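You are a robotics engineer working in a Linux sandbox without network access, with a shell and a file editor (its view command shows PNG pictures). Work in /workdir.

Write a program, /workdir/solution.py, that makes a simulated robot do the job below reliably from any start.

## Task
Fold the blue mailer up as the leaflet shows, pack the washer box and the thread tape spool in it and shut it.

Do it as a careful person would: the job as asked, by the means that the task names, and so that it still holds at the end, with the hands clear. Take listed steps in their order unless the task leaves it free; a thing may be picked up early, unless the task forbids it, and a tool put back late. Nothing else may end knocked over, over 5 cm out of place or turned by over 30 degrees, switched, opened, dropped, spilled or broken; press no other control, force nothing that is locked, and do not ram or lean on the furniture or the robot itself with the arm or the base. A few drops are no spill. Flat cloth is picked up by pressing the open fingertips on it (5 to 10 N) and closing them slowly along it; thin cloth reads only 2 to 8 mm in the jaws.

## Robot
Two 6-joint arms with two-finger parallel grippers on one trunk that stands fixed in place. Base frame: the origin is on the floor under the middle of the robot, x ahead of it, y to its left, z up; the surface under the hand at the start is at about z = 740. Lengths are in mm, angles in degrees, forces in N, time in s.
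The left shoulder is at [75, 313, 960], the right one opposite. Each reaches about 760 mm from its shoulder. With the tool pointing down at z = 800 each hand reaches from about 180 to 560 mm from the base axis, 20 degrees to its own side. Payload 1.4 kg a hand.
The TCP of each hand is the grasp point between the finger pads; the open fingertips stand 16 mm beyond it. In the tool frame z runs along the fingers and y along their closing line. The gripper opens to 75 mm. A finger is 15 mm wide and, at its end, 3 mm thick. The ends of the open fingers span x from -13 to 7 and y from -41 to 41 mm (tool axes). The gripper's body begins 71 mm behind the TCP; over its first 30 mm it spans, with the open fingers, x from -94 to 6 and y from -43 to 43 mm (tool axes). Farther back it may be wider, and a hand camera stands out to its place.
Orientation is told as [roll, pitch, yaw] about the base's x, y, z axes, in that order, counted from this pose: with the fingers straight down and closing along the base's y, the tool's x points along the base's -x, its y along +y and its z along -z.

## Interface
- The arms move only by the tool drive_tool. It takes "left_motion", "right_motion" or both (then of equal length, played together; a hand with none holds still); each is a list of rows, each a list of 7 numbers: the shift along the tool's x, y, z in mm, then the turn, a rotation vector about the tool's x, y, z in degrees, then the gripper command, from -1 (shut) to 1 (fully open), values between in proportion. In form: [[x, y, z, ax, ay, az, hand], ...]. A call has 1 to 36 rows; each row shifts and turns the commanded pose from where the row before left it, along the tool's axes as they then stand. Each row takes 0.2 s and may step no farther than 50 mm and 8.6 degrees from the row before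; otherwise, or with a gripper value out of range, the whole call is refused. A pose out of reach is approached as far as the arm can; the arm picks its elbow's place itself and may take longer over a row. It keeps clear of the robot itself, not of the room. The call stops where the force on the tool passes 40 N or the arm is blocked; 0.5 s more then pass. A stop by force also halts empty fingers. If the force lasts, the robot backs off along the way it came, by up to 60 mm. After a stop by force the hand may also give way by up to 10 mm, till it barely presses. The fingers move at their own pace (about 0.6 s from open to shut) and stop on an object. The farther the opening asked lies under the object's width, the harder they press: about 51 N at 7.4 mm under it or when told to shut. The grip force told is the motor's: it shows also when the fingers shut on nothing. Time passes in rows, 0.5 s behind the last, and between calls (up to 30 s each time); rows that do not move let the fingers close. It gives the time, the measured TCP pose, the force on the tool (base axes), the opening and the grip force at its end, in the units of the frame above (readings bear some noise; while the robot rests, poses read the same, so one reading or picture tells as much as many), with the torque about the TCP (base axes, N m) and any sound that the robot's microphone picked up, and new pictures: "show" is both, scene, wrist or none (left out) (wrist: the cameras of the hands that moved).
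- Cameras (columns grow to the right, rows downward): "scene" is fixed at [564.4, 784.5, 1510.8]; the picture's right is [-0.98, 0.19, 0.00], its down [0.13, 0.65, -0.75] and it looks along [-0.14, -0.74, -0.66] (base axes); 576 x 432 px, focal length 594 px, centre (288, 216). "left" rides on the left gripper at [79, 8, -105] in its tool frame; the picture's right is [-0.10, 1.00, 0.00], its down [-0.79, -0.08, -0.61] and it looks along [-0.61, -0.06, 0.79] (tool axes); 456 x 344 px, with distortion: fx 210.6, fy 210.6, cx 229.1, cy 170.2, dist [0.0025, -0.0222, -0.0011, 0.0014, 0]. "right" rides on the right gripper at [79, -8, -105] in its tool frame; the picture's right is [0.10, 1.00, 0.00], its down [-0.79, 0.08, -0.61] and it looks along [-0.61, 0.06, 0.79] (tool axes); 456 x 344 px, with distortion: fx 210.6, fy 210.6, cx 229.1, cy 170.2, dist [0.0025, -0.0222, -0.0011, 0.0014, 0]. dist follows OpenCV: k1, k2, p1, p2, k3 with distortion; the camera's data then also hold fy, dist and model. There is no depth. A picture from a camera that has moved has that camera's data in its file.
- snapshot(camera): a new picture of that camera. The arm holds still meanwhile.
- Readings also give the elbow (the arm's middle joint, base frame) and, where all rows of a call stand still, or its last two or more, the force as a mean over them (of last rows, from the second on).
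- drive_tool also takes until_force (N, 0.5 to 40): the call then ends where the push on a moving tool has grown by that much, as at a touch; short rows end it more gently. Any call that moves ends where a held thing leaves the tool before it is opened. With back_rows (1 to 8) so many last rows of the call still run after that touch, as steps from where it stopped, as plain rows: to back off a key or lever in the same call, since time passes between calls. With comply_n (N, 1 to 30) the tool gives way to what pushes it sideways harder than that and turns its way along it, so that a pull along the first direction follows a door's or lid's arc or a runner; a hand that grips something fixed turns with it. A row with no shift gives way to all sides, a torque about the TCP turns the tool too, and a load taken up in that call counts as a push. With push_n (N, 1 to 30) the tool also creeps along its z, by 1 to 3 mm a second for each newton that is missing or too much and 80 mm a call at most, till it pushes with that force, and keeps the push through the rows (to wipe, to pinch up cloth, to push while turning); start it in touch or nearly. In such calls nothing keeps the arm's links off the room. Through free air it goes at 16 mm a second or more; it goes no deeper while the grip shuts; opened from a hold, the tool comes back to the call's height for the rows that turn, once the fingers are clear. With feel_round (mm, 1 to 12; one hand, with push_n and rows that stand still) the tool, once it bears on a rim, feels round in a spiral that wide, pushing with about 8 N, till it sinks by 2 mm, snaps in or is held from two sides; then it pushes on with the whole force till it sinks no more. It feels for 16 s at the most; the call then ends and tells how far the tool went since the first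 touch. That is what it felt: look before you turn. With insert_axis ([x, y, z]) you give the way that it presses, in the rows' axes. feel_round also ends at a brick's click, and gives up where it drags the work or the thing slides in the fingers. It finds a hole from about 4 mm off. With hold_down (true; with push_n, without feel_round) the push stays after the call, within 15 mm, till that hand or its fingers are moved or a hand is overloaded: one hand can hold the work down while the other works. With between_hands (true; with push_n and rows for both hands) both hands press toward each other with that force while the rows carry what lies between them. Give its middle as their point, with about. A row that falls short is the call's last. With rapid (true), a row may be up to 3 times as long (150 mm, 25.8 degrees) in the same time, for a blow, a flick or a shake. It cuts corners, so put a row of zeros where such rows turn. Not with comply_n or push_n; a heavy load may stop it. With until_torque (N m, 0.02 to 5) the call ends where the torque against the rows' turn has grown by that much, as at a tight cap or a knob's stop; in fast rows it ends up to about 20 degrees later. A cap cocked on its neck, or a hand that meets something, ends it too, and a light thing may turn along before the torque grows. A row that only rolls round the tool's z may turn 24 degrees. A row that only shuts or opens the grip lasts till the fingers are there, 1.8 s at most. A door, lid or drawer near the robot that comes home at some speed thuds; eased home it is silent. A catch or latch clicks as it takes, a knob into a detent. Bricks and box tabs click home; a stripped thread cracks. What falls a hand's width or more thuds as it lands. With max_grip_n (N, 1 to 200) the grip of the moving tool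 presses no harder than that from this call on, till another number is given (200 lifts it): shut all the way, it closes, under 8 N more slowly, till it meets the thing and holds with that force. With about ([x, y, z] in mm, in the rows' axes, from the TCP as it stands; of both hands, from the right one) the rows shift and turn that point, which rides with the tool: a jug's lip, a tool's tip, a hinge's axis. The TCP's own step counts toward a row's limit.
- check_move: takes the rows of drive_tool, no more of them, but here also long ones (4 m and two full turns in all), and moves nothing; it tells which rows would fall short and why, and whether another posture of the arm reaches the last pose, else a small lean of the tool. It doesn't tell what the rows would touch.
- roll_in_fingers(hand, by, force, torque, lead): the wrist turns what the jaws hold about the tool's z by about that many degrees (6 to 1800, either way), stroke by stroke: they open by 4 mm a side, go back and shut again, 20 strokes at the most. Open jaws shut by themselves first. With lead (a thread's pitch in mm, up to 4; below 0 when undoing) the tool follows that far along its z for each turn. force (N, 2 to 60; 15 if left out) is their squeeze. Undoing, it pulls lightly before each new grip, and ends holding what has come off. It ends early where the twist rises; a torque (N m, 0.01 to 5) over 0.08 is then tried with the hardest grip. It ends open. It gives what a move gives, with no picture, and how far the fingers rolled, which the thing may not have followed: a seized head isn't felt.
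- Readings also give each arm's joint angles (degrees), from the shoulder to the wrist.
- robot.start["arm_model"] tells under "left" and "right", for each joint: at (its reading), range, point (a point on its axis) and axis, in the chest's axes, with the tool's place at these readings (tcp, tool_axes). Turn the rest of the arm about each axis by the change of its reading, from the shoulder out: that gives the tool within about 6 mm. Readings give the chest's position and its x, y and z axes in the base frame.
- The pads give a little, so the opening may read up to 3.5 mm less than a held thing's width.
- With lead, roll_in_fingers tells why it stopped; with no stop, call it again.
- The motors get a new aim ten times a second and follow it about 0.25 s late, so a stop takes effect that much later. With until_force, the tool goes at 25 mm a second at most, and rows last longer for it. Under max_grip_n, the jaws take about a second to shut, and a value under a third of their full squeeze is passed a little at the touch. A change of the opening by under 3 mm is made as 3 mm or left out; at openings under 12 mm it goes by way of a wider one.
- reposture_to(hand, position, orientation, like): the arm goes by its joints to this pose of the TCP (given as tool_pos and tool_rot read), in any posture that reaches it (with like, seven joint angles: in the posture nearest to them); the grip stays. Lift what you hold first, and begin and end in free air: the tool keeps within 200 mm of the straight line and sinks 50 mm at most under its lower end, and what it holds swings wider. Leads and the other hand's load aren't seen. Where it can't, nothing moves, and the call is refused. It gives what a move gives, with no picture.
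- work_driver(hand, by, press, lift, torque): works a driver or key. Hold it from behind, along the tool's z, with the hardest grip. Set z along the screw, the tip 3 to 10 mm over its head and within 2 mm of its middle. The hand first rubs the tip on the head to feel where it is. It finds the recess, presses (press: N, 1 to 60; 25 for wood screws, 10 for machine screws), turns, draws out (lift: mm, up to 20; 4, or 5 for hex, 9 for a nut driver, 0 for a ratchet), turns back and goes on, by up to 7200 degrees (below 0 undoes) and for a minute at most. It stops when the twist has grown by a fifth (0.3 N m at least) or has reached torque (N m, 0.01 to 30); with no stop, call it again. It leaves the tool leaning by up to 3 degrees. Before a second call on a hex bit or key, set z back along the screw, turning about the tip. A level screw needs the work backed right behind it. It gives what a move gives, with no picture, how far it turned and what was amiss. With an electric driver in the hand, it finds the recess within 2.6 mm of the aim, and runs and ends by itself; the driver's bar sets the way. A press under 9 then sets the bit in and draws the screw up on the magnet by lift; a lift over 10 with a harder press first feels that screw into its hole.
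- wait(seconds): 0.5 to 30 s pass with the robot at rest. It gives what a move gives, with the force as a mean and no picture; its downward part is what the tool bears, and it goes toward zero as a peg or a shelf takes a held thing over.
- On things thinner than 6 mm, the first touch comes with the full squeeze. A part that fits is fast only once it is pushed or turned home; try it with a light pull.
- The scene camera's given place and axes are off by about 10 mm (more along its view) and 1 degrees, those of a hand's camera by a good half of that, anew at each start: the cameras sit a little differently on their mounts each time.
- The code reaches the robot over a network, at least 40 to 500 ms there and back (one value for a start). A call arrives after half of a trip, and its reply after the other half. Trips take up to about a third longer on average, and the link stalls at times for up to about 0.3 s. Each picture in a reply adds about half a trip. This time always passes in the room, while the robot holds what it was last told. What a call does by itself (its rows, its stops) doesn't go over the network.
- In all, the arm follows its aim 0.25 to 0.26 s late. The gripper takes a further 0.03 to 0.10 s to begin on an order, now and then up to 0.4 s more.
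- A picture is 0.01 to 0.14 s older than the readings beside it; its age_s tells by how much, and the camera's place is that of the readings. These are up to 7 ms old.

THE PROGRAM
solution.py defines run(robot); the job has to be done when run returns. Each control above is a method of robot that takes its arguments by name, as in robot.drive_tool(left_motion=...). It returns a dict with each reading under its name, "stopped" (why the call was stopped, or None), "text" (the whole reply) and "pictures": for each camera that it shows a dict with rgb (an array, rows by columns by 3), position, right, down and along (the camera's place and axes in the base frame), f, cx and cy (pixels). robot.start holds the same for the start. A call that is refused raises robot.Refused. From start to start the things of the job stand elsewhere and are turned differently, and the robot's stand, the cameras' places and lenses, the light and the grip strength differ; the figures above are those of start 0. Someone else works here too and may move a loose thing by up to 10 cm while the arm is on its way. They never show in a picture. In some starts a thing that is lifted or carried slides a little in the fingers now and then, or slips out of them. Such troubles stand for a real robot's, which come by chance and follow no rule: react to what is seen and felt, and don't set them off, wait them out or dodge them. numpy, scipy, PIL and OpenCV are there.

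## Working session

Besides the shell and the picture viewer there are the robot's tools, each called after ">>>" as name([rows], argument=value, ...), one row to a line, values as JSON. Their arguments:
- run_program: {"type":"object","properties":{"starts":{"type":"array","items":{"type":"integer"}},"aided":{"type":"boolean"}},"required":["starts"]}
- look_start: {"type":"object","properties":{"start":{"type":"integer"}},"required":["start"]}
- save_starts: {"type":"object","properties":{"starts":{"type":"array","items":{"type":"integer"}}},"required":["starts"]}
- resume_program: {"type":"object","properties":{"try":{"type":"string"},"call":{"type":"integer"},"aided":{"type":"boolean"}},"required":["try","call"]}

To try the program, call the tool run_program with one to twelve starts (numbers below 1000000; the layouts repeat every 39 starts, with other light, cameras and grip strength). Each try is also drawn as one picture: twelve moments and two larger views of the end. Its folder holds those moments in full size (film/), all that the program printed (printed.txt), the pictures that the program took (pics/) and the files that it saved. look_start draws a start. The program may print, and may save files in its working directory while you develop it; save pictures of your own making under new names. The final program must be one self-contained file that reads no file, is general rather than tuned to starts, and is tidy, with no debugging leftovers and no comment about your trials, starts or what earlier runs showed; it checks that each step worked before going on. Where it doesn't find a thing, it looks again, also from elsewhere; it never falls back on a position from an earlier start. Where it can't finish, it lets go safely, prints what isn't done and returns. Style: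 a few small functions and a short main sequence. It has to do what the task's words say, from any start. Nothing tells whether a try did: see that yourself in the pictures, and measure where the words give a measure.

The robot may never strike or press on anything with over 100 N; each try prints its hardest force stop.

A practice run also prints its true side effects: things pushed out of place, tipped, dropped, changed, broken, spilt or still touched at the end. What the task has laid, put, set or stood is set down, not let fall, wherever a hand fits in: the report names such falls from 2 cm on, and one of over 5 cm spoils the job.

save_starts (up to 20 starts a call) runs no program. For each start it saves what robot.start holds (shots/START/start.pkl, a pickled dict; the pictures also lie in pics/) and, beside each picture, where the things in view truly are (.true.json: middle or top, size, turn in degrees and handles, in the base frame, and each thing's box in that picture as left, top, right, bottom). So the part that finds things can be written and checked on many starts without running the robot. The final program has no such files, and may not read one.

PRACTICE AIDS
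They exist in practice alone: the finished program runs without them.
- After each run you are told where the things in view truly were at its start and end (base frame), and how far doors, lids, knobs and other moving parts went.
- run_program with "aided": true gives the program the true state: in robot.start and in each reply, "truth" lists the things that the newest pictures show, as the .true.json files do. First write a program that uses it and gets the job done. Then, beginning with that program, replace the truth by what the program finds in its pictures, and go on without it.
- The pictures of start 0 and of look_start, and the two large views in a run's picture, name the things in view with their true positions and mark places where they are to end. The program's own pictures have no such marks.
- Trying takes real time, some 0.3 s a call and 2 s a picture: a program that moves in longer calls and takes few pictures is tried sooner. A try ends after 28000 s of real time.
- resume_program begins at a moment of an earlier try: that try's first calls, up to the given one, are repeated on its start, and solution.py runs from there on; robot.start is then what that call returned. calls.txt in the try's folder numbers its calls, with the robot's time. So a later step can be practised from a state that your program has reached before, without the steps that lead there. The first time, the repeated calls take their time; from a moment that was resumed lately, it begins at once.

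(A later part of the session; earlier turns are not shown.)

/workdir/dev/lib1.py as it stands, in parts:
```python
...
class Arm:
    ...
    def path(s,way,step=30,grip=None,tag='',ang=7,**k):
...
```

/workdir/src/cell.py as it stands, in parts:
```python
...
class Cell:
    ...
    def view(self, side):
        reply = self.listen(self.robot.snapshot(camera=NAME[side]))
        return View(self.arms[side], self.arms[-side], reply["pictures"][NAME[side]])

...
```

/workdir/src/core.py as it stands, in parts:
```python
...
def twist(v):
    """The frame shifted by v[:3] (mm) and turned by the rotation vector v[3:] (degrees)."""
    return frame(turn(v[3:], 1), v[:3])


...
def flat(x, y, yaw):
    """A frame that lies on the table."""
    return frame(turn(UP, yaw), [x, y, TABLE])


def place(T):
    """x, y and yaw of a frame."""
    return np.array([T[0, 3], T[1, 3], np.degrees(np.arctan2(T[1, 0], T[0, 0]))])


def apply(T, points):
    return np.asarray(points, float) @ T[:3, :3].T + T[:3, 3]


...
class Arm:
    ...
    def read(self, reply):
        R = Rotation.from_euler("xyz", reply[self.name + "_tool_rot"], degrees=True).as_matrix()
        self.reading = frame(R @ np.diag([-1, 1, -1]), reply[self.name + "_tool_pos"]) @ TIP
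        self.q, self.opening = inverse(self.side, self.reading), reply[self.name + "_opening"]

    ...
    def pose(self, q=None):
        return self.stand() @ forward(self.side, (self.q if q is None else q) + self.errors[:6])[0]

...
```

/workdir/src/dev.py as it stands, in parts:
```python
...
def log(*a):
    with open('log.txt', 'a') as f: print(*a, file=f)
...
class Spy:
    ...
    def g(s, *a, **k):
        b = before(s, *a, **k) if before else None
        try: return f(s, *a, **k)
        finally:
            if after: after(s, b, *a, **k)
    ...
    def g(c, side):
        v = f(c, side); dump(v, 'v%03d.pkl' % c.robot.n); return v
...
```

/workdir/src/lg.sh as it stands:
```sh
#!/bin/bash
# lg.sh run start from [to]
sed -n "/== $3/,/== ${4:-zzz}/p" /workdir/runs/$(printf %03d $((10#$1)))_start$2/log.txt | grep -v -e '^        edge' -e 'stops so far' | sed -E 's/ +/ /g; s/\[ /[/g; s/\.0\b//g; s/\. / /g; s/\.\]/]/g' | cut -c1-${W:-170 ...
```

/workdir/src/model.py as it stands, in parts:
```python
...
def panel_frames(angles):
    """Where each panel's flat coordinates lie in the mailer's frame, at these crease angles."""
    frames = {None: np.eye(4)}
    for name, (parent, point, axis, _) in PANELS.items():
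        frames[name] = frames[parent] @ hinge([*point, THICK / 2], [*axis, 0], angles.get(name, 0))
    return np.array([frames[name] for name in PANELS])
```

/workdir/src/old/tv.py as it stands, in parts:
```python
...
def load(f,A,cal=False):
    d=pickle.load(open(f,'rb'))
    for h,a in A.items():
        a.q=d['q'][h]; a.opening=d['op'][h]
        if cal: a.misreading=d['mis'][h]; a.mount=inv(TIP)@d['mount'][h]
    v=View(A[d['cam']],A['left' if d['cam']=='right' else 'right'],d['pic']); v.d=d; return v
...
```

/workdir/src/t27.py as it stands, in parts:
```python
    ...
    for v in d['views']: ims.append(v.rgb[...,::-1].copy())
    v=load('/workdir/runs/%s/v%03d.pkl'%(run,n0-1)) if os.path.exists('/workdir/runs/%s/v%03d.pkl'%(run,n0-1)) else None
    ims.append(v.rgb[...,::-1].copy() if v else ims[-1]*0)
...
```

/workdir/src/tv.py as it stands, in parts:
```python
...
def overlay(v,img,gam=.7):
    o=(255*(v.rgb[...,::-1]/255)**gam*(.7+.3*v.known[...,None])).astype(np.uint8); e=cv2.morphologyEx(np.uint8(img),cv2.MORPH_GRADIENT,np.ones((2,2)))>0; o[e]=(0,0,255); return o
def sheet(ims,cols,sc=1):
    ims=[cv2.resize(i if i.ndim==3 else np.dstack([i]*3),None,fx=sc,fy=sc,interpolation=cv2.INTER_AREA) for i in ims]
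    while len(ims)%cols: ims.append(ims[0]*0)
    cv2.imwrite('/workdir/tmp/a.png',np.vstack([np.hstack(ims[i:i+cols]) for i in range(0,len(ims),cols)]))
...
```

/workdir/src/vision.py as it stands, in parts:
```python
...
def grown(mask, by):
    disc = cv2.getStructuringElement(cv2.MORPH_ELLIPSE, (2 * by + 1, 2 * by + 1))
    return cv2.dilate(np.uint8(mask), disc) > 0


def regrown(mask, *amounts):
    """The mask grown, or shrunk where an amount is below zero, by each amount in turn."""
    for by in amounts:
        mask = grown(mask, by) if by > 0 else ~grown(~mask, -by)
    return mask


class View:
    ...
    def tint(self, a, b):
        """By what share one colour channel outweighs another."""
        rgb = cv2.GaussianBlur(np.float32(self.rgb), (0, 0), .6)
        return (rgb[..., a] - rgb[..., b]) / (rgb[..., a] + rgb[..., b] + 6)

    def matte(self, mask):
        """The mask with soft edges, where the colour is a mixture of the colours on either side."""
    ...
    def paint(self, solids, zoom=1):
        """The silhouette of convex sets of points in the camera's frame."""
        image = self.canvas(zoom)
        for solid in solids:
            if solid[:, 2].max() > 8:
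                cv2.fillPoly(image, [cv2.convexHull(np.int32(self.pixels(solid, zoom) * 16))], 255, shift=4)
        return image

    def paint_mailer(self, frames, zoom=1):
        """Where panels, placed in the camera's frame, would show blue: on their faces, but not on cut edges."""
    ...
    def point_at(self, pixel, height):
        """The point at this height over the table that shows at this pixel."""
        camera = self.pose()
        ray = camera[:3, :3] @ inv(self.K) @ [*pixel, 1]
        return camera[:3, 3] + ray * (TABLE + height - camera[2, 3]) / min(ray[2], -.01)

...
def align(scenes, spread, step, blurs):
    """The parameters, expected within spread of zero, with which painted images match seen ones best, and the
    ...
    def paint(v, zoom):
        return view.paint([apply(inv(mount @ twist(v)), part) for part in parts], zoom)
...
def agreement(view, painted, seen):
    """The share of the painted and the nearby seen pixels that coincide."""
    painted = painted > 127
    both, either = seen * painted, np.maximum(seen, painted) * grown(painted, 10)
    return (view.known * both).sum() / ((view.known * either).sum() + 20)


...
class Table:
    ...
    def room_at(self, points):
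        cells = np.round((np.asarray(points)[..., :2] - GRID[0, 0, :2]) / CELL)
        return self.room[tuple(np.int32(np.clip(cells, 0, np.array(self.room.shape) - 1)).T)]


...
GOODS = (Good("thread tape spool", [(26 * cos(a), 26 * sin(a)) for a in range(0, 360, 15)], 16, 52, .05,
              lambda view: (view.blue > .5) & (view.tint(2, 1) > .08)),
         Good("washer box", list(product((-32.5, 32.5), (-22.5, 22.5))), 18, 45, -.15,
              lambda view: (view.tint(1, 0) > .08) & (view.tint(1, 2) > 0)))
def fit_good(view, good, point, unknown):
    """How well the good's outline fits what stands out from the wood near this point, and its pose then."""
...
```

```bash
cd /workdir/src; W=200 ./lg.sh 79 239 clearS slide; echo ......; W=200 ./lg.sh 79 239 packS wingR; cat tv.py; ls ../runs/079_start239 | tr '\n' ' '
```

```text
== clearS (call 7)
 #10 reach_round:1354 t15 l p[-230 58 79] e[1.4 -0.7 -1.4] o74.9
 #12 reach_round:1354 t19 l p[-297 104 83] e[0.4 0.5 3 ] o74.9
 #14 seek:1323 t22 r p[206 168 280] e[0.7 -0.2 -0 ] o74.9 | l p[-398 -139 280] e[2 1.5 -0.1] o74.9
 #17 seek:1323 t24 r p[15 103 279] e[1.7 -0.9 -1.1] o74.9 | l p[-234 -23 275] e[2 -0 -4.7] o74.9
 #20 seek:1323 t28 r p[87 221 271] e[-1.9 0.1 1.1] o74.9 | l p[-373 -16 271] e[1.3 -0.6 1.1] o74.9
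 #23 reach_round:1354 t30 l p[-230 59 78] e[1.5 -0.8 -2 ] o74.9
 #25 reach_round:1354 t34 l p[-299 103 80] e[-1 -0.5 -0.4] o74.9
 #27 seek:1323 t38 r p[204 169 280] e[-1.2 0.8 0.4] o74.9 | l p[-403 -141 279] e[-2.2 -0.3 -0.8] o74.9
 #30 seek:1323 t40 r p[15 103 279] e[1.3 -1 -1 ] o74.9 | l p[-236 -22 282] e[0.3 0.8 1.9] o74.9
 #33 seek:1323 t43 r p[89 218 269] e[0.1 -2.8 -0.7] o74.9 | l p[-374 -15 271] e[0.4 -0.4 0.7] o74.9
 #36 reach_round:1354 t46 l p[-231 58 83] e[1.3 -2.3 3.2] o74.9
 #37 reach_round:1356 t48 l p[-239 123 8] e[0.7 -3.6 1.8] o74.9
 #39 pick:1368 t51 l p[-241 124 30] e[-1.5 -3 -2 ] o50.4
 #40 put:1380 t53 l p[-391 239 31] e[-0.5 1 -0.9] o50.4
 #41 put:1382 t55 l p[-390 237 9] e[0.3 -1.5 3.5] o50.4
 #42 put:1385 t57 l p[-385 207 92] e[-2 -2.1 -7.7] o59.5
== clearW (call 42)
 #43 reach_round:1354 t60 l p[-263 33 99] e[0.2 -0.2 0.4] o73.4
 #45 reach_round:1356 t63 l p[-295 35 5] e[1.1 -4.9 0.9] o73.2
 #47 pick:1368 t67 l p[-295 38 26] e[0.8 -2.3 -4 ] o43.9
 #48 put:1380 t70 l p[-453 91 29] e[-1.3 -1.9 -1.2] o43.9
 #49 put:1382 t71 l p[-451 88 5] e[0.7 -4.6 1.4] o43.9
 #50 put:1385 t74 l p[-448 79 101] e[-1.9 -1.3 -5.3] o51.8
== slide (call 50)
......
== packS (call 152)
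 #155 reach_round:1354 t428 l p[-39 234 90] e[3.9 -0.5 9.2] o73.4
 #157 seek:1323 t433 r p[395 -90 279] e[0.4 0.1 -0.6] o74.9 | l p[-284 -15 283] e[-2.2 -1.9 2.7] o73.4
 #160 seek:1323 t435 r p[199 -41 279] e[0.3 -3.4 -1.2] o74.9 | l p[-82 -4 281] e[-3 1.8 0.9] o73.4
 #163 seek:1323 t438 r p[324 17 268] e[-1.7 -1 -2 ] o74.9 | l p[-191 73 272] e[0 -3.7 2 ] o73.4
 #166 reach_round:1354 t441 l p[-51 230 85] e[2.4 -2.8 4.9] o73.4
 #168 seek:1323 t445 r p[394 -89 280] e[-0.1 0.9 0.3] o74.9 | l p[-283 -14 279] e[-1.3 -0.7 -1.1] o73.4
 #171 seek:1323 t447 r p[198 -38 278] e[-1.3 -0.1 -2 ] o74.9 | l p[-80 -6 280] e[-1.1 0.1 0.1] o73.4
 #174 seek:1323 t450 r p[327 19 269] e[0.6 0.3 -1.1] o74.9 | l p[-191 74 271] e[0 -2.8 0.8] o73.4
 #177 reach_round:1354 t453 l p[-52 232 86] e[1.9 -0.8 6.1] o73.4
 #179 seek:1323 t457 r p[394 -91 278] e[-0.2 -0.7 -1.8] o74.9 | l p[-281 -15 282] e[0.9 -1.7 2.1] o73.4
 #182 seek:1323 t459 r p[199 -39 280] e[0.3 -1.4 -0.4] o74.9 | l p[-79 -6 279] e[0.4 0.3 -1.2] o73.4
 #185 seek:1323 t462 r p[326 17 268] e[0.1 -1.5 -1.9] o74.9 | l p[-189 77 272] e[1.2 -0.2 1.9] o73.4
 #188 reach_round:1354 t465 l p[-53 232 88] e[1.3 -1.3 7.9] o73.4
 #190 seek:1323 t470 r p[394 -90 277] e[-0.5 0.6 -2.6] o74.9 | l p[-279 -15 282] e[2.3 -1.9 2 ] o73.4
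 #193 seek:1323 t471 r p[199 -37 280] e[0.6 1.3 -0.4] o74.9 | l p[-76 -4 279] e[3.4 2.6 -0.6] o73.4
 #196 seek:1323 t474 r p[324 18 269] e[-2.2 -0.5 -1 ] o74.9 | l p[-191 76 272] e[0.1 -1.2 2 ] o73.4
 #199 reach_round:1354 t478 l p[-52 232 85] e[1.3 -1.5 4.7] o73.4
 #200 reach_round:1356 t480 l p[-69 295 9] e[0.6 -3 2.6] o73.4
 #202 pick:1368 t483 l p[-70 295 26] e[-1.2 -3.9 -5.7] o49.9
 #203 put:1380 t489 l p[32 15 71] e[0.9 -0.6 2.5] o49.9
 #204 put:1382 t491 l p[38 21 23] e[6.8 5.5 14 ] o49.7
 #205 put:1385 t493 l p[29 -16 103] e[-1.8 -2 0.4] o58.8
 #206 carry_in:1428 t497 l p[-187 -44 148] e[0.8 -0.6 -1.5] o74.6
 LOOK 208 pack:1436 cpu 1.7 est [397.9 39.5 -111.5] front=89 back=88 Ro=90 Rt=88 Ri=83 Rfe=93 Rbe=93 Lo=90 Lt=93 Li=90 Lfe=96 Lbe=88
 true [403, 38, 741] -112 t0 front=89 back=90 Ro=90? Rt=93? Ri=86? Rfe=90? Rbe=90? Lo=90 Lt=93 Li=86 Lfe=90 Lbe=90
== packW (call 206)
 #209 take_front_wall:1130 t506 l p[-33 -75 39] e[0.1 -0.6 3.5] o2.6
 LOOK 210 take_front_wall:1135 cpu 0.7 est [401.9 63.4 -83.3] front=88 back=89 Ro=90 Rt=88 Ri=83 Rfe=93 Rbe=94 Lo=90 Lt=93 Li=90 Lfe=96 Lbe=88
 true [406, 58, 742] -85 t1 front=90 back=90 Ro=90? Rt=93 Ri=86 Rfe=90 Rbe=90? Lo=90 Lt=93 Li=86 Lfe=90 Lbe=90
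 #211 let_go:1100 t512 l p[-187 -50 150] e[0.3 -0.6 -0.3] o74.6
 LOOK 213 back_to_bench:1144 cpu 1.7 est [402 62 -83.5] front=89 back=88 Ro=91 Rt=87 Ri=82 Rfe=93 Rbe=93 Lo=90 Lt=93 Li=90 Lfe=96 Lbe=89 Lw=-3
 true [405, 58, 741] -84 t0 front=90 back=90 Ro=90? Rt=93? Ri=86? Rfe=90? Rbe=90? Lo=90 Lt=93 Li=86 Lfe=90 Lbe=90
 #214 reach_round:1354 t516 l p[-205 147 91] e[-0.5 -4.2 1 ] o74.6
 #216 reach_round:1356 t518 l p[-201 209 7] e[-1.3 -3.8 1.4] o74.6
 #218 pick:1368 t522 l p[-201 211 32] e[-1.2 -1.9 1.1] o43.7
 #219 put:1380 t527 l p[31 4 69] e[-0.5 -1.5 1.5] o43.7
 #220 put:1382 t529 l p[30 4 22] e[-0.6 -1.5 13.8] o43.7
 #221 put:1385 t531 l p[30 -18 110] e[-0.6 0.9 3.4] o51.6
 #222 carry_in:1428 t534 l p[-189 -51 150] e[-0.3 -0.8 -0 ] o74.9
 LOOK 224 pack:1436 cpu 1.4 est [402.4 62.1 -83.8] front=89 back=88 Ro=91 Rt=87 Ri=82 Rfe=94 Rbe=94 Lo=90 Lt=93 Li=90 Lfe=96 Lbe=89 Lw=-4
 true [406, 58, 741] -85 t0 front=90 back=90 Ro=90? Rt=93? Ri=86? Rfe=90? Rbe=90? Lo=90 Lt=93 Li=86 Lfe=90 Lbe=90
== wingR (call 222)
# offline helpers
import pickle,glob,time,os,sys
for f in ('core','model','vision','cell','steps','dev'):
    if os.path.exists('/workdir/src/%s.py'%f): exec(open('/workdir/src/%s.py'%f).read())
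np.set_printoptions(precision=1,suppress=True,linewidth=200)
def se3(v): return frame(Rotation.from_rotvec(v[3:]).as_matrix(),v[:3])
NOM={-1:inv(TIP)@se3([79.2,7.7,-104.2,-0.4964,-0.5475,1.6017]),1:inv(TIP)@se3([79.2,-7.8,-104.4,-0.5337,-0.4839,1.4153])}
def mkarms():
    A={}
    for h in NOM:
        a=Arm.__new__(Arm); a.side=h; a.name=NAME[h]; a.errors=np.zeros(15); a.mount=NOM[h]; a.cast=.31; A[h]=a
    return A
def loadold(f,A,cal=False):
    d=pickle.load(open(f,'rb'))
    for h,a in A.items():
        a.q=d['q'][a.name]; a.opening=d['op'][a.name]
        if cal: a.errors=np.r_[d['mis'][a.name],np.zeros(9)]; a.mount=inv(TIP)@d['mount'][a.name]
    s=-1 if d['cam']=='left' else 1
    A[s].told_mount=inv(forward(s,A[s].q)[0])@camera_frame(d['pic'])
    v=View(A[s],A[-s],d['pic']); v.d=d; return v
def overlay(v,img,gam=.7):
    o=(255*(v.rgb[...,::-1]/255)**gam*(.7+.3*v.known[...,None])).astype(np.uint8); e=cv2.morphologyEx(np.uint8(img),cv2.MORPH_GRADIENT,np.ones((2,2)))>0; o[e]=(0,0,255); return o
def sheet(ims,cols,sc=1):
    ims=[cv2.resize(i if i.ndim==3 else np.dstack([i]*3),None,fx=sc,fy=sc,interpolation=cv2.INTER_AREA) for i in ims]
    while len(ims)%cols: ims.append(ims[0]*0)
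    cv2.imwrite('/workdir/tmp/a.png',np.vstack([np.hstack(ims[i:i+cols]) for i in range(0,len(ims),cols)]))
def top_image(V): return np.dstack([mosaic(V,[v.rgb[...,c] for v in V])[0] for c in (2,1,0)]).astype(np.uint8)
calls.txt film film.png log.txt look087.pkl look093.pkl look095.pkl look099.pkl look103.pkl look106.pkl look108.pkl look112.pkl look116.pkl look135.pkl look137.pkl look154.pkl look208.pkl look210.pkl look213.pkl look224.pkl look226.pkl look232.pkl look234.pkl look238.pkl look240.pkl look244.pkl look246.pkl pics printed.txt sig_007_clearS.npy sig_042_clearW.npy sig_050_slide.npy sig_058_measure.npy sig_073_front.npy sig_085_back.npy sig_091_earRF.npy sig_098_earRB.npy sig_102_earLF.npy sig_111_earLB.npy sig_115_sideL.npy sig_133_sideR.npy sig_152_packS.npy sig_206_packW.npy sig_222_wingR.npy solution.py st_007_clearS.pkl st_042_clearW.pkl st_050_slide.pkl st_058_measure.pkl st_073_front.pkl st_085_back.pkl st_091_earRF.pkl st_098_earRB.pkl st_102_earLF.pkl st_111_earLB.pkl st_115_sideL.pkl st_133_sideR.pkl st_152_packS.pkl st_206_packW.pkl st_222_wingR.pkl v002.pkl v003.pkl v005.pkl v006.pkl v008.pkl v009.pkl v011.pkl v013.pkl v015.pkl v016.pkl v018.pkl v019.pkl v021.pkl v022.pkl v024.pkl v026.pkl v028.pkl v029.pkl v031.pkl v032.pkl v034.pkl v035.pkl v038.pkl v044.pkl v046.pkl v053.pkl v054.pkl v056.pkl v057.pkl v059.pkl v060.pkl v062.pkl v063.pkl v065.pkl v066.pkl v068.pkl v069.pkl v071.pkl v072.pkl v074.pkl v075.pkl v086.pkl v087.pkl v092.pkl v093.pkl v095.pkl v099.pkl v103.pkl v105.pkl v106.pkl v108.pkl v112.pkl v116.pkl v134.pkl v135.pkl v137.pkl v153.pkl v154.pkl v156.pkl v158.pkl v159.pkl v161.pkl v162.pkl v164.pkl v165.pkl v167.pkl v169.pkl v170.pkl v172.pkl v173.pkl v175.pkl v176.pkl v178.pkl v180.pkl v181.pkl v183.pkl v184.pkl v186.pkl v187.pkl v189.pkl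 v191.pkl v192.pkl v194.pkl v195.pkl v197.pkl v198.pkl v201.pkl v207.pkl v208.pkl v210.pkl v212.pkl v213.pkl v215.pkl v217.pkl v223.pkl v224.pkl v226.pkl v231.pkl v232.pkl v234.pkl v237.pkl v238.pkl v240.pkl v243.pkl v244.pkl v246.pkl v249.pkl v250.pkl 
```

```bash
cd /workdir/src; W=200 ./lg.sh 79 245 survey; ls ../runs/079_start245 | tr '\n' ' '; cat ../runs/079_start245/printed.txt | head -40
```

```text
== survey (call 0)
 #1 survey:837 t3 r p[349 -339 968] e[-1.5 1.1 -2 ] o75 | l p[349 340 970] e[-0.6 0.1 -0.3] o75
 #4 survey:837 t5 r p[378 -140 970] e[-1.7 -0.4 0.2] o75 | l p[380 140 970] e[0.1 -0.2 -0.2] o75
 #7 survey:837 t8 r p[449 -260 959] e[-1.2 0.2 -1.1] o75 | l p[448 259 959] e[-1.9 -0.7 -1.2] o75
 LOOK 9 survey:846 cpu 1.9 est [314.6 -201.1 -134.5] 
 true [315, -202, 741] -135 t0 
== clearS (call 7)
 #10 reach_round:1354 t16 l p[-292 -14 81] e[-1.3 -0.2 0.4] o75
 #12 reach_round:1356 t18 l p[-291 55 13] e[-1.1 -3.9 6.8] o75
 #14 pick:1368 t22 l p[-291 57 25] e[-1.1 -2.7 -7.1] o50.8
 #15 put:1380 t24 l p[-443 53 34] e[0.4 0.8 1.6] o50.8
 #16 put:1382 t25 l p[-446 60 31] e[-2.3 8 25.2] o50.8
 #17 put:1385 t27 l p[-430 24 94] e[0.9 -0.3 -5 ] o58.9
== clearW (call 17)
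 #18 reach_round:1354 t31 l p[-357 -62 93] e[0.8 -3 -5.1] o73.8
 #20 reach_round:1354 t38 l p[-336 -11 85] e[10.1 -34.2 -14.2] o73.8
 #22 reach_round:1354 t44 l p[-390 -44 81] e[25.3 -50.6 -18.4] o73.8
 #24 reach_round:1354 t51 l p[-339 -22 77] e[11.7 -46 -21.6] o73.8
 #26 reach_round:1354 t58 l p[-388 -49 76] e[27.1 -56 -23.2] o73.8
 #27 reach_round:1356 t63 l p[-376 -30 26] e[10.2 -46.9 21.9] o73.6
 #29 pick:1368 t70 l p[-368 -34 22] e[18.5 -51.6 -7.7] o0
TROUBLE clear_way the washer box wasn't caught
 #30 get_clear:1637 t73 r p[-39 123 325] e[0.1 -0.4 -1.3] o75
 #31 get_clear:1638 t74 r p[-21 22 151] e[0.8 -0.7 1.3] o75
 #32 get_clear:1637 t79 l p[-390 -21 116] e[14 -32.5 -21.4] o23.5
 #33 get_clear:1638 t83 l p[-298 -240 149] e[0.8 -1 -1.4] o74.5
 LOOK 35 attempt:1646 cpu 1.6 est [314.6 -199.5 -134.5] 
 true [315, -202, 741] -135 t0 
 #36 reach_round:1354 t89 l p[-401 -26 78] e[13.1 -35.1 -21.2] o74.5
 #38 reach_round:1354 t92 l p[-349 -21 85] e[22.4 -65.4 -14.1] o74.5
 #41 reach_round:1356 t102 l p[-355 -26 16] e[17.4 -38.1 12 ] o74.3
 #43 pick:1368 t109 l p[-360 -22 31] e[12.4 -34.1 1.1] o0
TROUBLE clear_way the washer box wasn't caught
 #44 get_clear:1637 t114 l p[-349 -11 113] e[5.7 -28.1 -23.5] o23.9
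 #45 get_clear:1638 t117 l p[-298 -237 151] e[-0.2 0.4 0.7] o75
 LOOK 47 attempt:1646 cpu 1.5 est [314.1 -199.2 -134.5] Lfe=3
 true [315, -202, 741] -135 t0 
 #48 reach_round:1354 t122 l p[-332 -25 91] e[11 -45.7 -8 ] o75
 #50 reach_round:1354 t129 l p[-407 -27 89] e[17.8 -33.9 -9.7] o75
 #52 reach_round:1354 t136 l p[-336 -12 87] e[7.6 -33.3 -11.6] o75
 #54 reach_round:1354 t142 l p[-396 -22 86] e[10.5 -18.8 -13.1] o75
 #56 reach_round:1354 t149 l p[-328 -20 97] e[12 -46.3 -2.3] o75
 #57 reach_round:1356 t154 l p[-353 -10 31] e[16.6 -29.1 27.5] o74.8
 #59 reach_round:1360 t156 l p[-334 -5 88] e[6 -31.8 -11.1] o75
 #61 reach_round:1354 t162 l p[-395 -36 84] e[17.7 -36.1 -15.3] o75
 #62 reach_round:1356 t167 l p[-374 -30 26] e[9.8 -40.5 22.4] o74.8
 #64 reach_round:1360 t169 l p[-402 -24 87] e[11.1 -23.5 -11.7] o75
 #66 reach_round:1354 t176 l p[-337 -7 87] e[7 -30.4 -12.3] o75
 #67 reach_round:1356 t180 l p[-356 -18 26] e[17.4 -32.6 22.2] o74.8
 #69 reach_round:1360 t182 l p[-335 -13 89] e[8.8 -36.5 -9.7] o75
 #71 reach_round:1354 t189 l p[-398 -26 79] e[13.5 -26.8 -19.9] o75
 #72 reach_round:1356 t194 l p[-375 -28 26] e[8.1 -40 22.6] o74.8
 #74 reach_round:1360 t196 l p[-398 -30 73] e[14 -30.7 -26.2] o75
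 #76 reach_round:1356 t199 l p[-382 6 17] e[-4.1 1.8 13.2] o75
 #78 reach_round:1360 t200 l p[-402 -18 97] e[0.7 3.8 -0.7] o75
 #80 reach_round:1354 t207 l p[-331 -7 78] e[10.3 -36.9 -20.6] o75
 #81 reach_round:1356 t212 l p[-351 -13 26] e[19.8 -35.3 21.9] o74.8
 #83 reach_round:1360 t214 l p[-330 -5 84] e[11.3 -35.1 -14.8] o75
TROUBLE clear_way the hand can't get round the washer box
 #85 get_clear:1637 t217 l p[-316 -1 170] e[7.3 -35.3 -35.8] o75
 #86 get_clear:1638 t220 l p[-297 -234 150] e[0.4 2.6 -0.5] o75
 LOOK 88 attempt:1646 cpu 1.7 est [314.2 -199 -134.6] Lfe=4
 true [315, -202, 741] -135 t0 
 #89 reach_round:1354 t226 l p[-338 -37 85] e[19.5 -61.8 -14.4] o75
 #91 reach_round:1354 t228 l p[-340 -33 87] e[16.1 -54.5 -12 ] o75
 #93 reach_round:1356 t233 l p[-369 -21 26] e[16.3 -32.9 22.2] o74.8
 #95 pick:1368 t240 l p[-369 -29 27] e[16.7 -40.6 -2.4] o0
TROUBLE clear_way the washer box wasn't caught
 #96 get_clear:1637 t245 l p[-353 -34 117] e[15.3 -51.5 -19.7] o23.9
 #97 get_clear:1638 t248 l p[-297 -238 148] e[0.4 -1.1 -2.4] o74.8
FAILED clearW the washer box wasn't caught
 true [315, -202, 741] -135 t0 
end 247.6 cpu 16
calls.txt film film.png log.txt look035.pkl look047.pkl look088.pkl pics printed.txt sig_007_clearS.npy sig_017_clearW.npy solution.py st_007_clearS.pkl st_017_clearW.pkl v002.pkl v003.pkl v005.pkl v006.pkl v008.pkl v009.pkl v011.pkl v013.pkl v019.pkl v021.pkl v023.pkl v025.pkl v028.pkl v034.pkl v035.pkl v037.pkl v039.pkl v042.pkl v046.pkl v047.pkl v049.pkl v051.pkl v053.pkl v055.pkl v058.pkl v060.pkl v063.pkl v065.pkl v068.pkl v070.pkl v073.pkl v075.pkl v077.pkl v079.pkl v082.pkl v084.pkl v087.pkl v088.pkl v090.pkl v092.pkl v094.pkl v098.pkl v099.pkl TROUBLE clear_way the washer box wasn't caught
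TROUBLE clear_way the washer box wasn't caught
TROUBLE clear_way the hand can't get round the washer box
TROUBLE clear_way the washer box wasn't caught
FAILED clearW the washer box wasn't caught
```

```bash
cd /workdir/src; cat > t37.py <<'E'
exec(open('tv.py').read())
R='/workdir/runs/079_start239/'
ims=[]
for n in (11,13,156,167,201,207,208,223,224):
    v=load(R+'v%03d.pkl'%n); im=(255*(v.rgb[...,::-1]/255)**.8).astype(np.uint8).copy(); cv2.putText(im,str(n),(5,20),0,.7,(0,0,255),2); ims.append(im)
sheet(ims,3)
E
python3 t37.py
```

```text
(no output)
```

View /workdir/tmp/a.png

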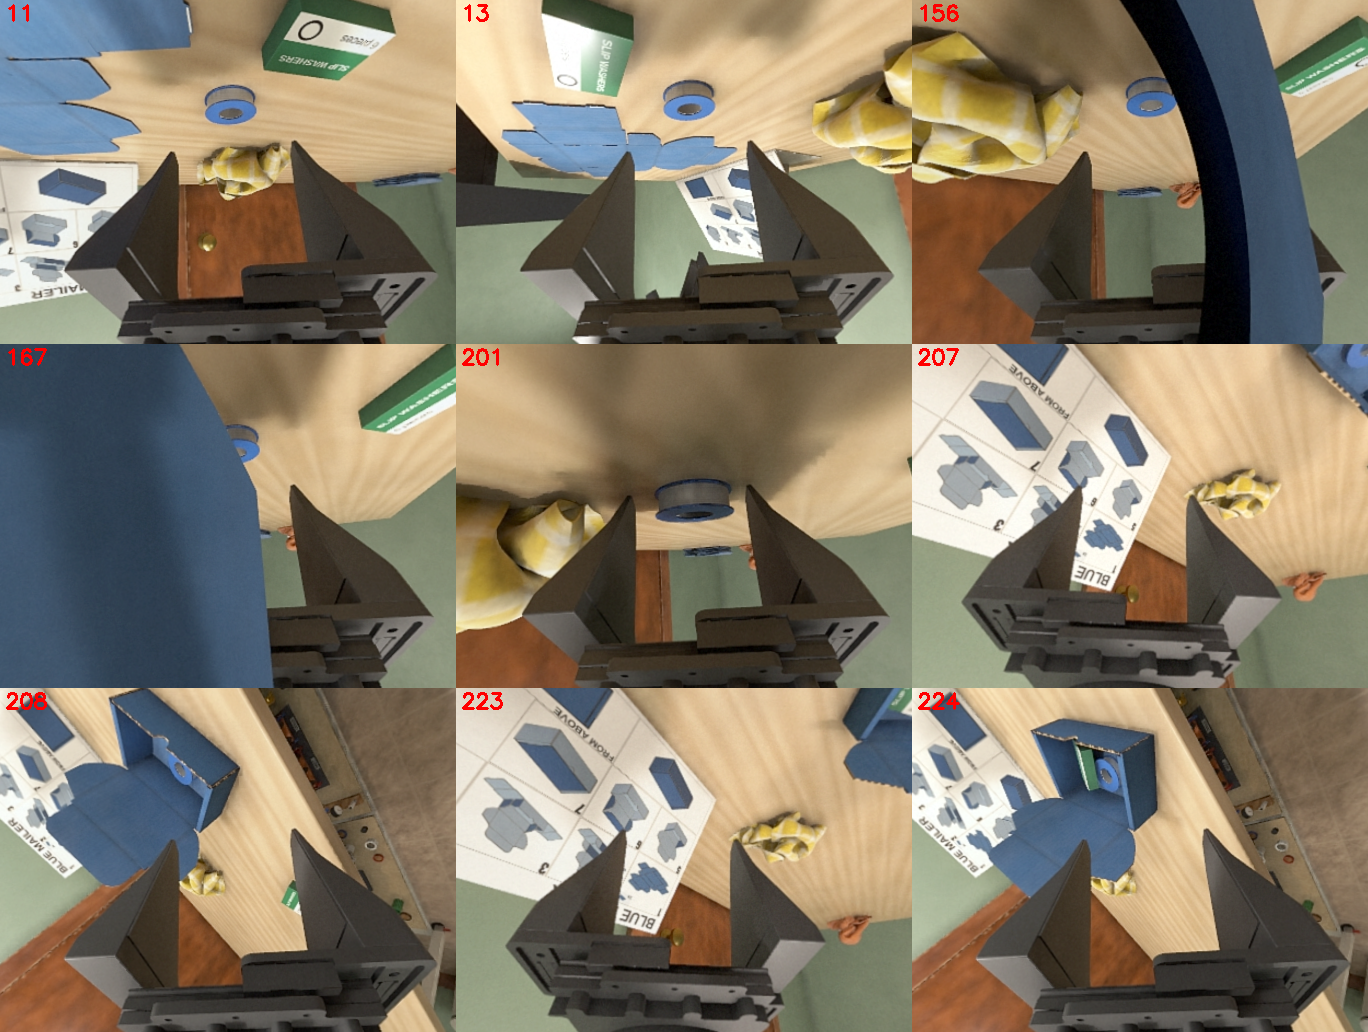

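```bash
cd /workdir/src; cat > t37.py <<'E'
exec(open('tv.py').read())
R='/workdir/runs/079_start245/'
ims=[]
for n in (3,6,9,11,13,19):
    v=load(R+'v%03d.pkl'%n); im=(255*(v.rgb[...,::-1]/255)**.8).astype(np.uint8).copy(); cv2.putText(im,str(n),(5,20),0,.7,(0,0,255),2); ims.append(im)
sheet(ims,3)
R='/workdir/runs/079_start239/'
c=load(R+'st_007_clearS.pkl')['cell']
print({g.name:place(p) for g,p in c.goods.items()})
for n in (11,13,24,26):
    v=load(R+'v%03d.pkl'%n); g=GOODS[0]
    mailer=grown(v.paint_mailer(inv(v.pose())@c.box@panel_frames({})),5)
    col=grown(g.shows(v)*v.known*~mailer,2)
    _,_,st,mid=cv2.connectedComponentsWithStats(np.uint8(col))
    for area,m in zip(st[1:,4],mid[1:]):
        p=v.point_at(m,12); A=area*(norm(p-v.pose()[:3,3])/v.K[0,0])**2
        if area>100: 
            f,po=fit_good(v,g,p,mailer); print(n,area,m,p,round(A),c.table.room_at(p),round(f,2),place(po),po[2,3])
E
python3 t37.py
```

```text
{'thread tape spool': array([511.1,  77.4,   0. ]), 'washer box': array([462. , 161.2,  49.6])}
11 1545 [229.6 106.3] [507.8  75.4 752. ] 1731 163.02637 0.94 [509.5  75.   -0. ] 743.3045289648514
11 1718 [ 71. 187.] [ 711.7 -534.1  752. ] 24240 0.0 0.18 [ 706.5 -530.7   -0. ] 739.8224467428494
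11 544 [409.1 179.5] [1733.6  586.5  752. ] 26842 92.78758 0.11 [1733.5  584.     0. ] 740.0427718214734
11 292 [ 41.3 239.8] [  6534.1 -12850.6   1595.2] 1369806 0.0 0.0 [  6534.1 -12850.3      0. ] 739.9834569219865
13 1340 [230.7 104.7] [507.2  69.4 752. ] 1603 161.38916 0.7 [509.5  72.3   0. ] 743.285032909999
13 379 [281.7 178.7] [ 560.1 -579.6  752. ] 6254 0.0 0.28 [ 555.5 -580.4    0. ] 739.8899987073779
13 457 [242.2 187.9] [ 362.6 -797.   752. ] 12179 0.0 0.13 [ 361.8 -794.5    0. ] 739.968407399344
13 159 [266.1 213.9] [  -253.2 -10883.2   1170.5] 448500 0.0 0.0 [  -253.  -10883.2      0. ] 739.9971169340025
24 375 [229.1  90. ] [480.6  86.3 752. ] 326 176.70076 0.77 [506.1  76.8  -0. ] 740.5562674288027
24 1175 [231.2 110.9] [517.2  72.6 752. ] 1406 154.23877 0.94 [509.6  75.5  -0. ] 742.8279964889512
24 1715 [ 71.  186.8] [ 708.1 -528.1  752. ] 23710 0.0 0.18 [ 703.  -523.7   -0. ] 740.0124267994258
24 576 [408.  179.4] [1723.5  576.8  752. ] 27919 100.79998 0.12 [1726.5  578.4    0. ] 739.9188173153062
24 221 [ 46.3 241.8] [  6591.9 -12545.2   1703.5] 1001964 0.0 0.0 [  6592.1 -12545.       0. ] 739.9897706732582
26 153 [215.8  93.3] [500.9 104.6 752. ] 141 178.16437 0.33 [500.5  83.2  -0. ] 738.999837291041
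26 1132 [233.7 111.5] [508.4  63.8 752. ] 1418 160.60156 0.68 [509.6  72.1  -0. ] 742.9810992655517
26 372 [281.9 180.4] [ 562.  -595.2  752. ] 6398 0.0 0.27 [ 558.6 -591.4    0. ] 740.1588882032844
26 451 [242.3 189.5] [ 360.2 -820.3  752. ] 12588 0.0 0.13 [ 361.7 -818.6    0. ] 739.9535448138861
26 157 [266.2 215.3] [  -208.9 -10525.7   1208.8] 415144 0.0 0.0 [  -209.1 -10525.7      0. ] 740.004747537115
```

View /workdir/tmp/a.png

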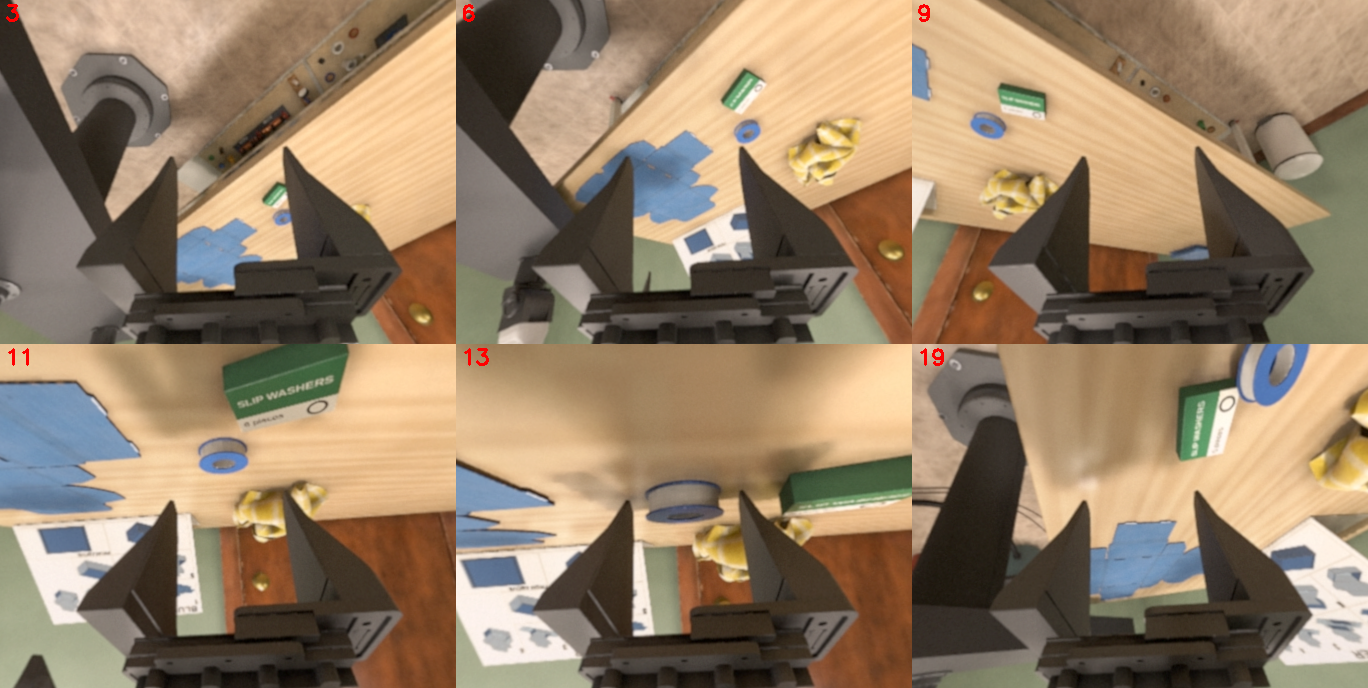

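```bash
cd /workdir/src; cat > t37.py <<'E'
exec(open('tv.py').read())
R='/workdir/runs/079_start239/'
c=load(R+'st_007_clearS.pkl')['cell']
ims=[]
for n in (11,13,26):
    v=load(R+'v%03d.pkl'%n); g=GOODS[0]
    unknown=grown(v.paint_mailer(inv(v.pose())@c.box@panel_frames({})),5)
    p=v.point_at((230,105),12)
    f,po=fit_good(v,g,p,unknown)
    pa=v.paint([apply(inv(v.pose())@po,g.solid)])
    near,warm=grown(pa,25)&~unknown,v.tint(0,2)
    print(np.percentile(warm[near],[25,50,75,90]),f)
    seen=v.matte((warm<np.percentile(warm[near],75)-.11)&~unknown)
    ims+=[overlay(v,pa,1)[50:170,160:300],np.uint8(seen*255)[50:170,160:300],np.uint8(np.clip(warm*400+128,0,255))[50:170,160:300]]
sheet(ims,3,2.5)
E
python3 t37.py; ls -d ../runs/0[6-7]*_start*/st_*_clearS.pkl | wc -l; cat t36.py | head -30
```

```text
[0.2 0.2 0.3 0.3] 0.93502086
[0.2 0.2 0.2 0.2] 0.6964964
[0.2 0.2 0.2 0.2] 0.6844578
58
import numpy as np, sys
def load(d):
    G = {}; exec(''.join(open(d + '/' + f + '.py').read() for f in 'core model vision cell steps'.split()), G); return G
def record(G, old):
    exec('''
class A(Arm):
    def __init__(s, side): s.side, s.name, s.errors, s.lead, s.opening = side, NAME[side], np.zeros(15), np.zeros(6), 2.5
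class Stub(Cell):
    def __init__(s, angles={}):
        s.arms = {h: A(h) for h in NAME}; s.bench = flat(400, -20, -92); s.box = flat(390, 90, -117); s.angles = {**dict.fromkeys(PANELS, 0), **angles}
        s.holder = s.held = s.grip = None; s.clicked = True; s.tries = 0; s.out = []; s.goods = {}
        for h, a in s.arms.items(): a.aim = home(s.box, h); a.q = a.wanted = inverse(h, a.aim.pose)
    def move(s, ways, **k):
        for h, w in ways.items():
            for a in w: s.out.append(np.r_[h, a.pose.ravel(), a.gap, a.load, a.pace, len(w)]); s.arms[h].aim = a; s.arms[h].q = inverse(h, a.pose)
    def wait(s, t): s.out.append(np.full(26, t))
    def look(s, *g):
        if g: s.angles.update(g[0])
def check(*a): pass
def slide_to_edge(c): pass
def tighten_wedge(*a): pass
''', G)
    S, out = G['Stub'], {}
    def do(name, angles, *fs):
        c = S(angles)
        if name != 'front': c.box = c.bench
        for f, *a in fs: G[f](c, *a)
        out[name] = np.array(c.out)
    do('front', {}, *([('swing_floor',)] if old else []), ('crease_front',))
    do('back', dict(front=82, back=42), ('crease_back',))
```

View /workdir/tmp/a.png

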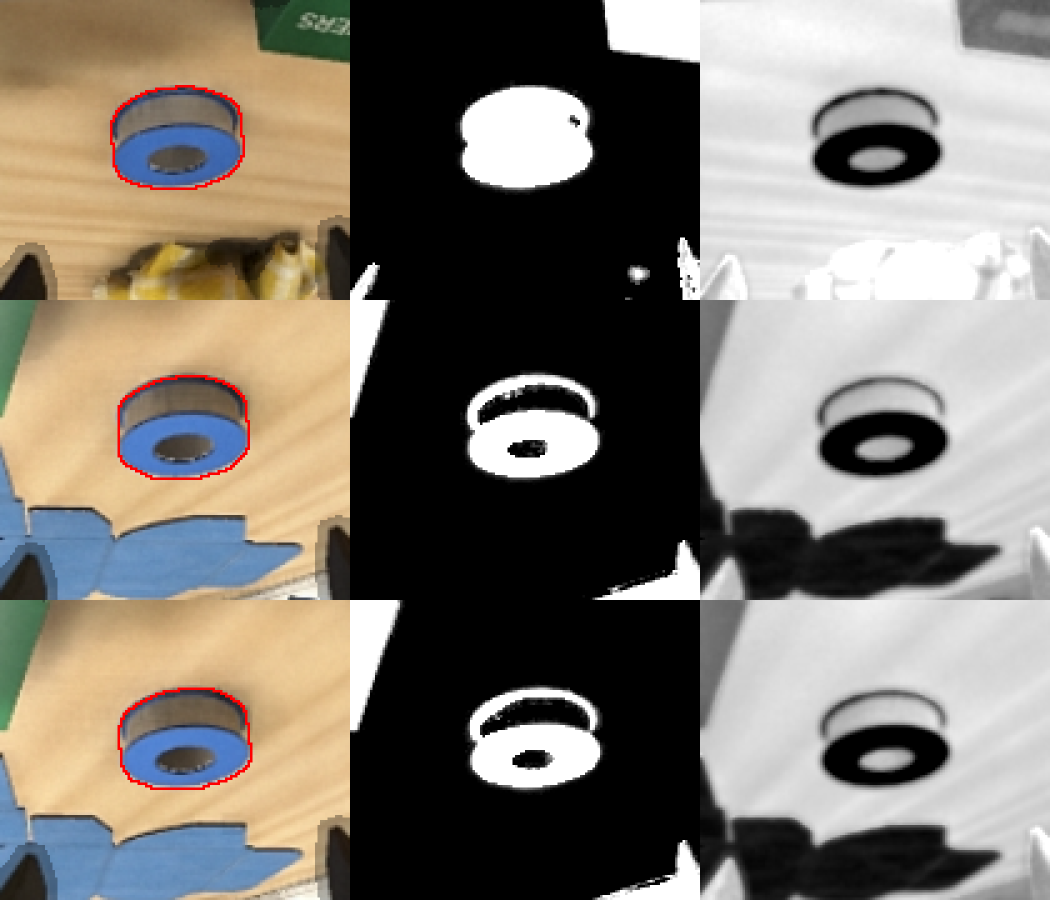

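```bash
cd /workdir/src; cat > t38.py <<'E'
exec(open('tv.py').read())
import re
def fit2(view, good, point, unknown, k):
    def paint(pose, zoom=1):
        return view.paint([apply(inv(view.pose()) @ pose, good.solid)], zoom)
    poses = [flat(*point[:2], yaw) for yaw in range(0, 180, 180 if good.round else 15)]
    near, warmth = grown(paint(poses[0]), 25) & ~unknown, view.tint(0, 2)
    m=(warmth < np.percentile(warmth[near], 75) - .11) & ~unknown
    seen = view.matte(regrown(m*view.known,k,-k)|m if k else m)
    pose = max(poses, key=lambda each: agreement(view, paint(each), seen))
    scene = seen, view.known * ~unknown, lambda v, zoom: paint(pose @ twist([*v[:3], 0, 0, v[3]]), zoom), range(4)
    v, _ = align([scene], [15, 15, 2, .1 if good.round else 15], [1.5, 1.5, 1.5, 3], (4, 4, 4, 2, 2, 2, 1, 1))
    pose = pose @ twist([*v[:3], 0, 0, v[3]])
    return agreement(view, paint(pose), seen), pose
res={}
for d in sorted(glob.glob('/workdir/runs/079_*')+glob.glob('/workdir/runs/069_*')+glob.glob('/workdir/runs/065_*')):
    L=open(d+'/log.txt').read().split('\n'); step=None
    for l in L:
        if l.startswith('== '): step=l.split()[1]; call=int(l.split()[3][:-1]); c=None
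        m=re.match(r'  #(\d+) reach_round',l)
        if m and step in('clearS','clearW','packS','packW'):
            f=d+'/v%03d.pkl'%(int(m[1])+1)
            if not os.path.exists(f): continue
            c=c or load(d+'/st_%03d_%s.pkl'%(call,step))['cell']; v=load(f); g=GOODS[step[-1]=='W']
            unk=grown(v.paint_mailer(inv(v.pose())@c.box@panel_frames(c.angles)),5)
            col=grown(g.shows(v)*v.known*~unk,2); _,_,st,mid=cv2.connectedComponentsWithStats(np.uint8(col))
            B=[(a,v.point_at(mm,g.height-4)) for a,mm in zip(st[1:,4],mid[1:])]
            B=[b for b in B if 500<b[0]*(norm(b[1]-v.pose()[:3,3])/v.K[0,0])**2<9000 and c.table.room_at(b[1])>8]
            low=v.pose()[2,3]<830
            if not B: print(d[-12:],m[1],step,'low' if low else 'over','no blob'); continue
            p=max(B,key=lambda b:b[0])[1]
            r=[fit2(v,g,p,unk,k) for k in (0,6,10)]
            res.setdefault((step[-1],low),[]).append([x[0] for x in r]+[norm((x[1]-r[0][1])[:2,3]) for x in r[1:]])
np.set_printoptions(precision=2)
for k,r in res.items():
    r=np.array(r); print(k,len(r)); print(np.percentile(r,[0,5,25,50,95,100],axis=0))
E
time python3 t38.py
```

```text
/065_start14 12 clearS low no blob
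/065_start14 20 clearW low no blob
/065_start15 147 packW low no blob
/065_start16 12 clearS low no blob
/065_start16 20 clearW low no blob
/065_start16 138 packS low no blob
/065_start16 149 packW low no blob
/065_start20 12 clearS low no blob
/065_start20 129 packS low no blob
/065_start21 27 clearS low no blob
/065_start23 12 clearS low no blob
/065_start23 22 clearW over no blob
/065_start23 134 packS low no blob
/065_start23 145 packW low no blob
/065_start25 142 packW low no blob
/065_start26 20 clearW over no blob
/065_start26 143 packS low no blob
/065_start26 154 packW low no blob
/065_start27 20 clearW over no blob
/065_start27 144 packW over no blob
/065_start27 157 packW low no blob
/069_start12 148 packW low no blob
/069_start28 12 clearS low no blob
/069_start28 151 packW low no blob
/069_start30 117 packS low no blob
/069_start30 128 packW low no blob
/069_start31 132 packS low no blob
/069_start31 143 packW low no blob
/069_start32 12 clearS low no blob
/069_start32 20 clearW over no blob
/069_start32 33 clearW low no blob
/069_start32 164 packW low no blob
/069_start34 146 packW low no blob
/069_start35 12 clearS low no blob
/069_start35 155 packW low no blob
/069_start37 12 clearS low no blob
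/069_start37 148 packW low no blob
/069_start38 12 clearS low no blob
/069_start38 135 packS low no blob
/069_start38 146 packW low no blob
079_start234 20 clearW over no blob
079_start234 128 packS low no blob
079_start234 139 packW low no blob
079_start235 145 packS over no blob
079_start235 169 packW low no blob
079_start236 20 clearW low no blob
079_start236 135 packS low no blob
079_start236 146 packW low no blob
079_start237 12 clearS low no blob
079_start237 141 packS low no blob
079_start238 15 clearS low no blob
079_start238 147 packS low no blob
079_start239 155 packS over no blob
079_start239 166 packS over no blob
079_start239 177 packS over no blob
079_start239 188 packS over no blob
079_start239 200 packS low no blob
079_start240 142 packS low no blob
079_start240 153 packW low no blob
079_start241 125 packS low no blob
079_start241 136 packW low no blob
079_start242 12 clearS low no blob
079_start242 20 clearW low no blob
079_start242 147 packS low no blob
079_start242 158 packW low no blob
079_start244 20 clearW over no blob
079_start244 130 packS low no blob
079_start244 141 packW low no blob
079_start245 12 clearS low no blob
079_start245 27 clearW over no blob
('S', np.False_) 74
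[[0.68 0.76 0.75 0.   0.  ]
 [0.8  0.89 0.86 0.   0.  ]
 [0.91 0.93 0.93 0.05 0.07]
 [0.93 0.94 0.94 0.19 0.18]
 [0.95 0.95 0.95 1.02 1.27]
 [0.96 0.97 0.97 2.27 2.85]]
('W', np.False_) 116
[[ 0.65  0.67  0.65  0.    0.  ]
 [ 0.71  0.72  0.71  0.    0.  ]
 [ 0.87  0.86  0.84  0.    0.  ]
 [ 0.94  0.94  0.94  0.12  0.22]
 [ 0.96  0.96  0.96  1.67  3.05]
 [ 0.97  0.96  0.96  4.3  12.53]]
('S', np.True_) 36
[[ 0.05  0.05  0.05  0.    0.  ]
 [ 0.13  0.13  0.14  0.    0.  ]
 [ 0.85  0.86  0.85  0.01  0.03]
 [ 0.91  0.91  0.91  0.05  0.07]
 [ 0.95  0.95  0.95  1.71  8.13]
 [ 0.96  0.96  0.96  9.16 11.65]]
('W', np.True_) 20
[[0.06 0.06 0.06 0.   0.  ]
 [0.06 0.06 0.06 0.   0.  ]
 [0.45 0.46 0.46 0.16 0.22]
 [0.67 0.68 0.68 0.32 0.45]
 [0.88 0.87 0.89 1.92 2.45]
 [0.91 0.9  0.9  3.7  2.53]]
real	1m33.389s
user	1m34.332s
sys	0m8.667s
```

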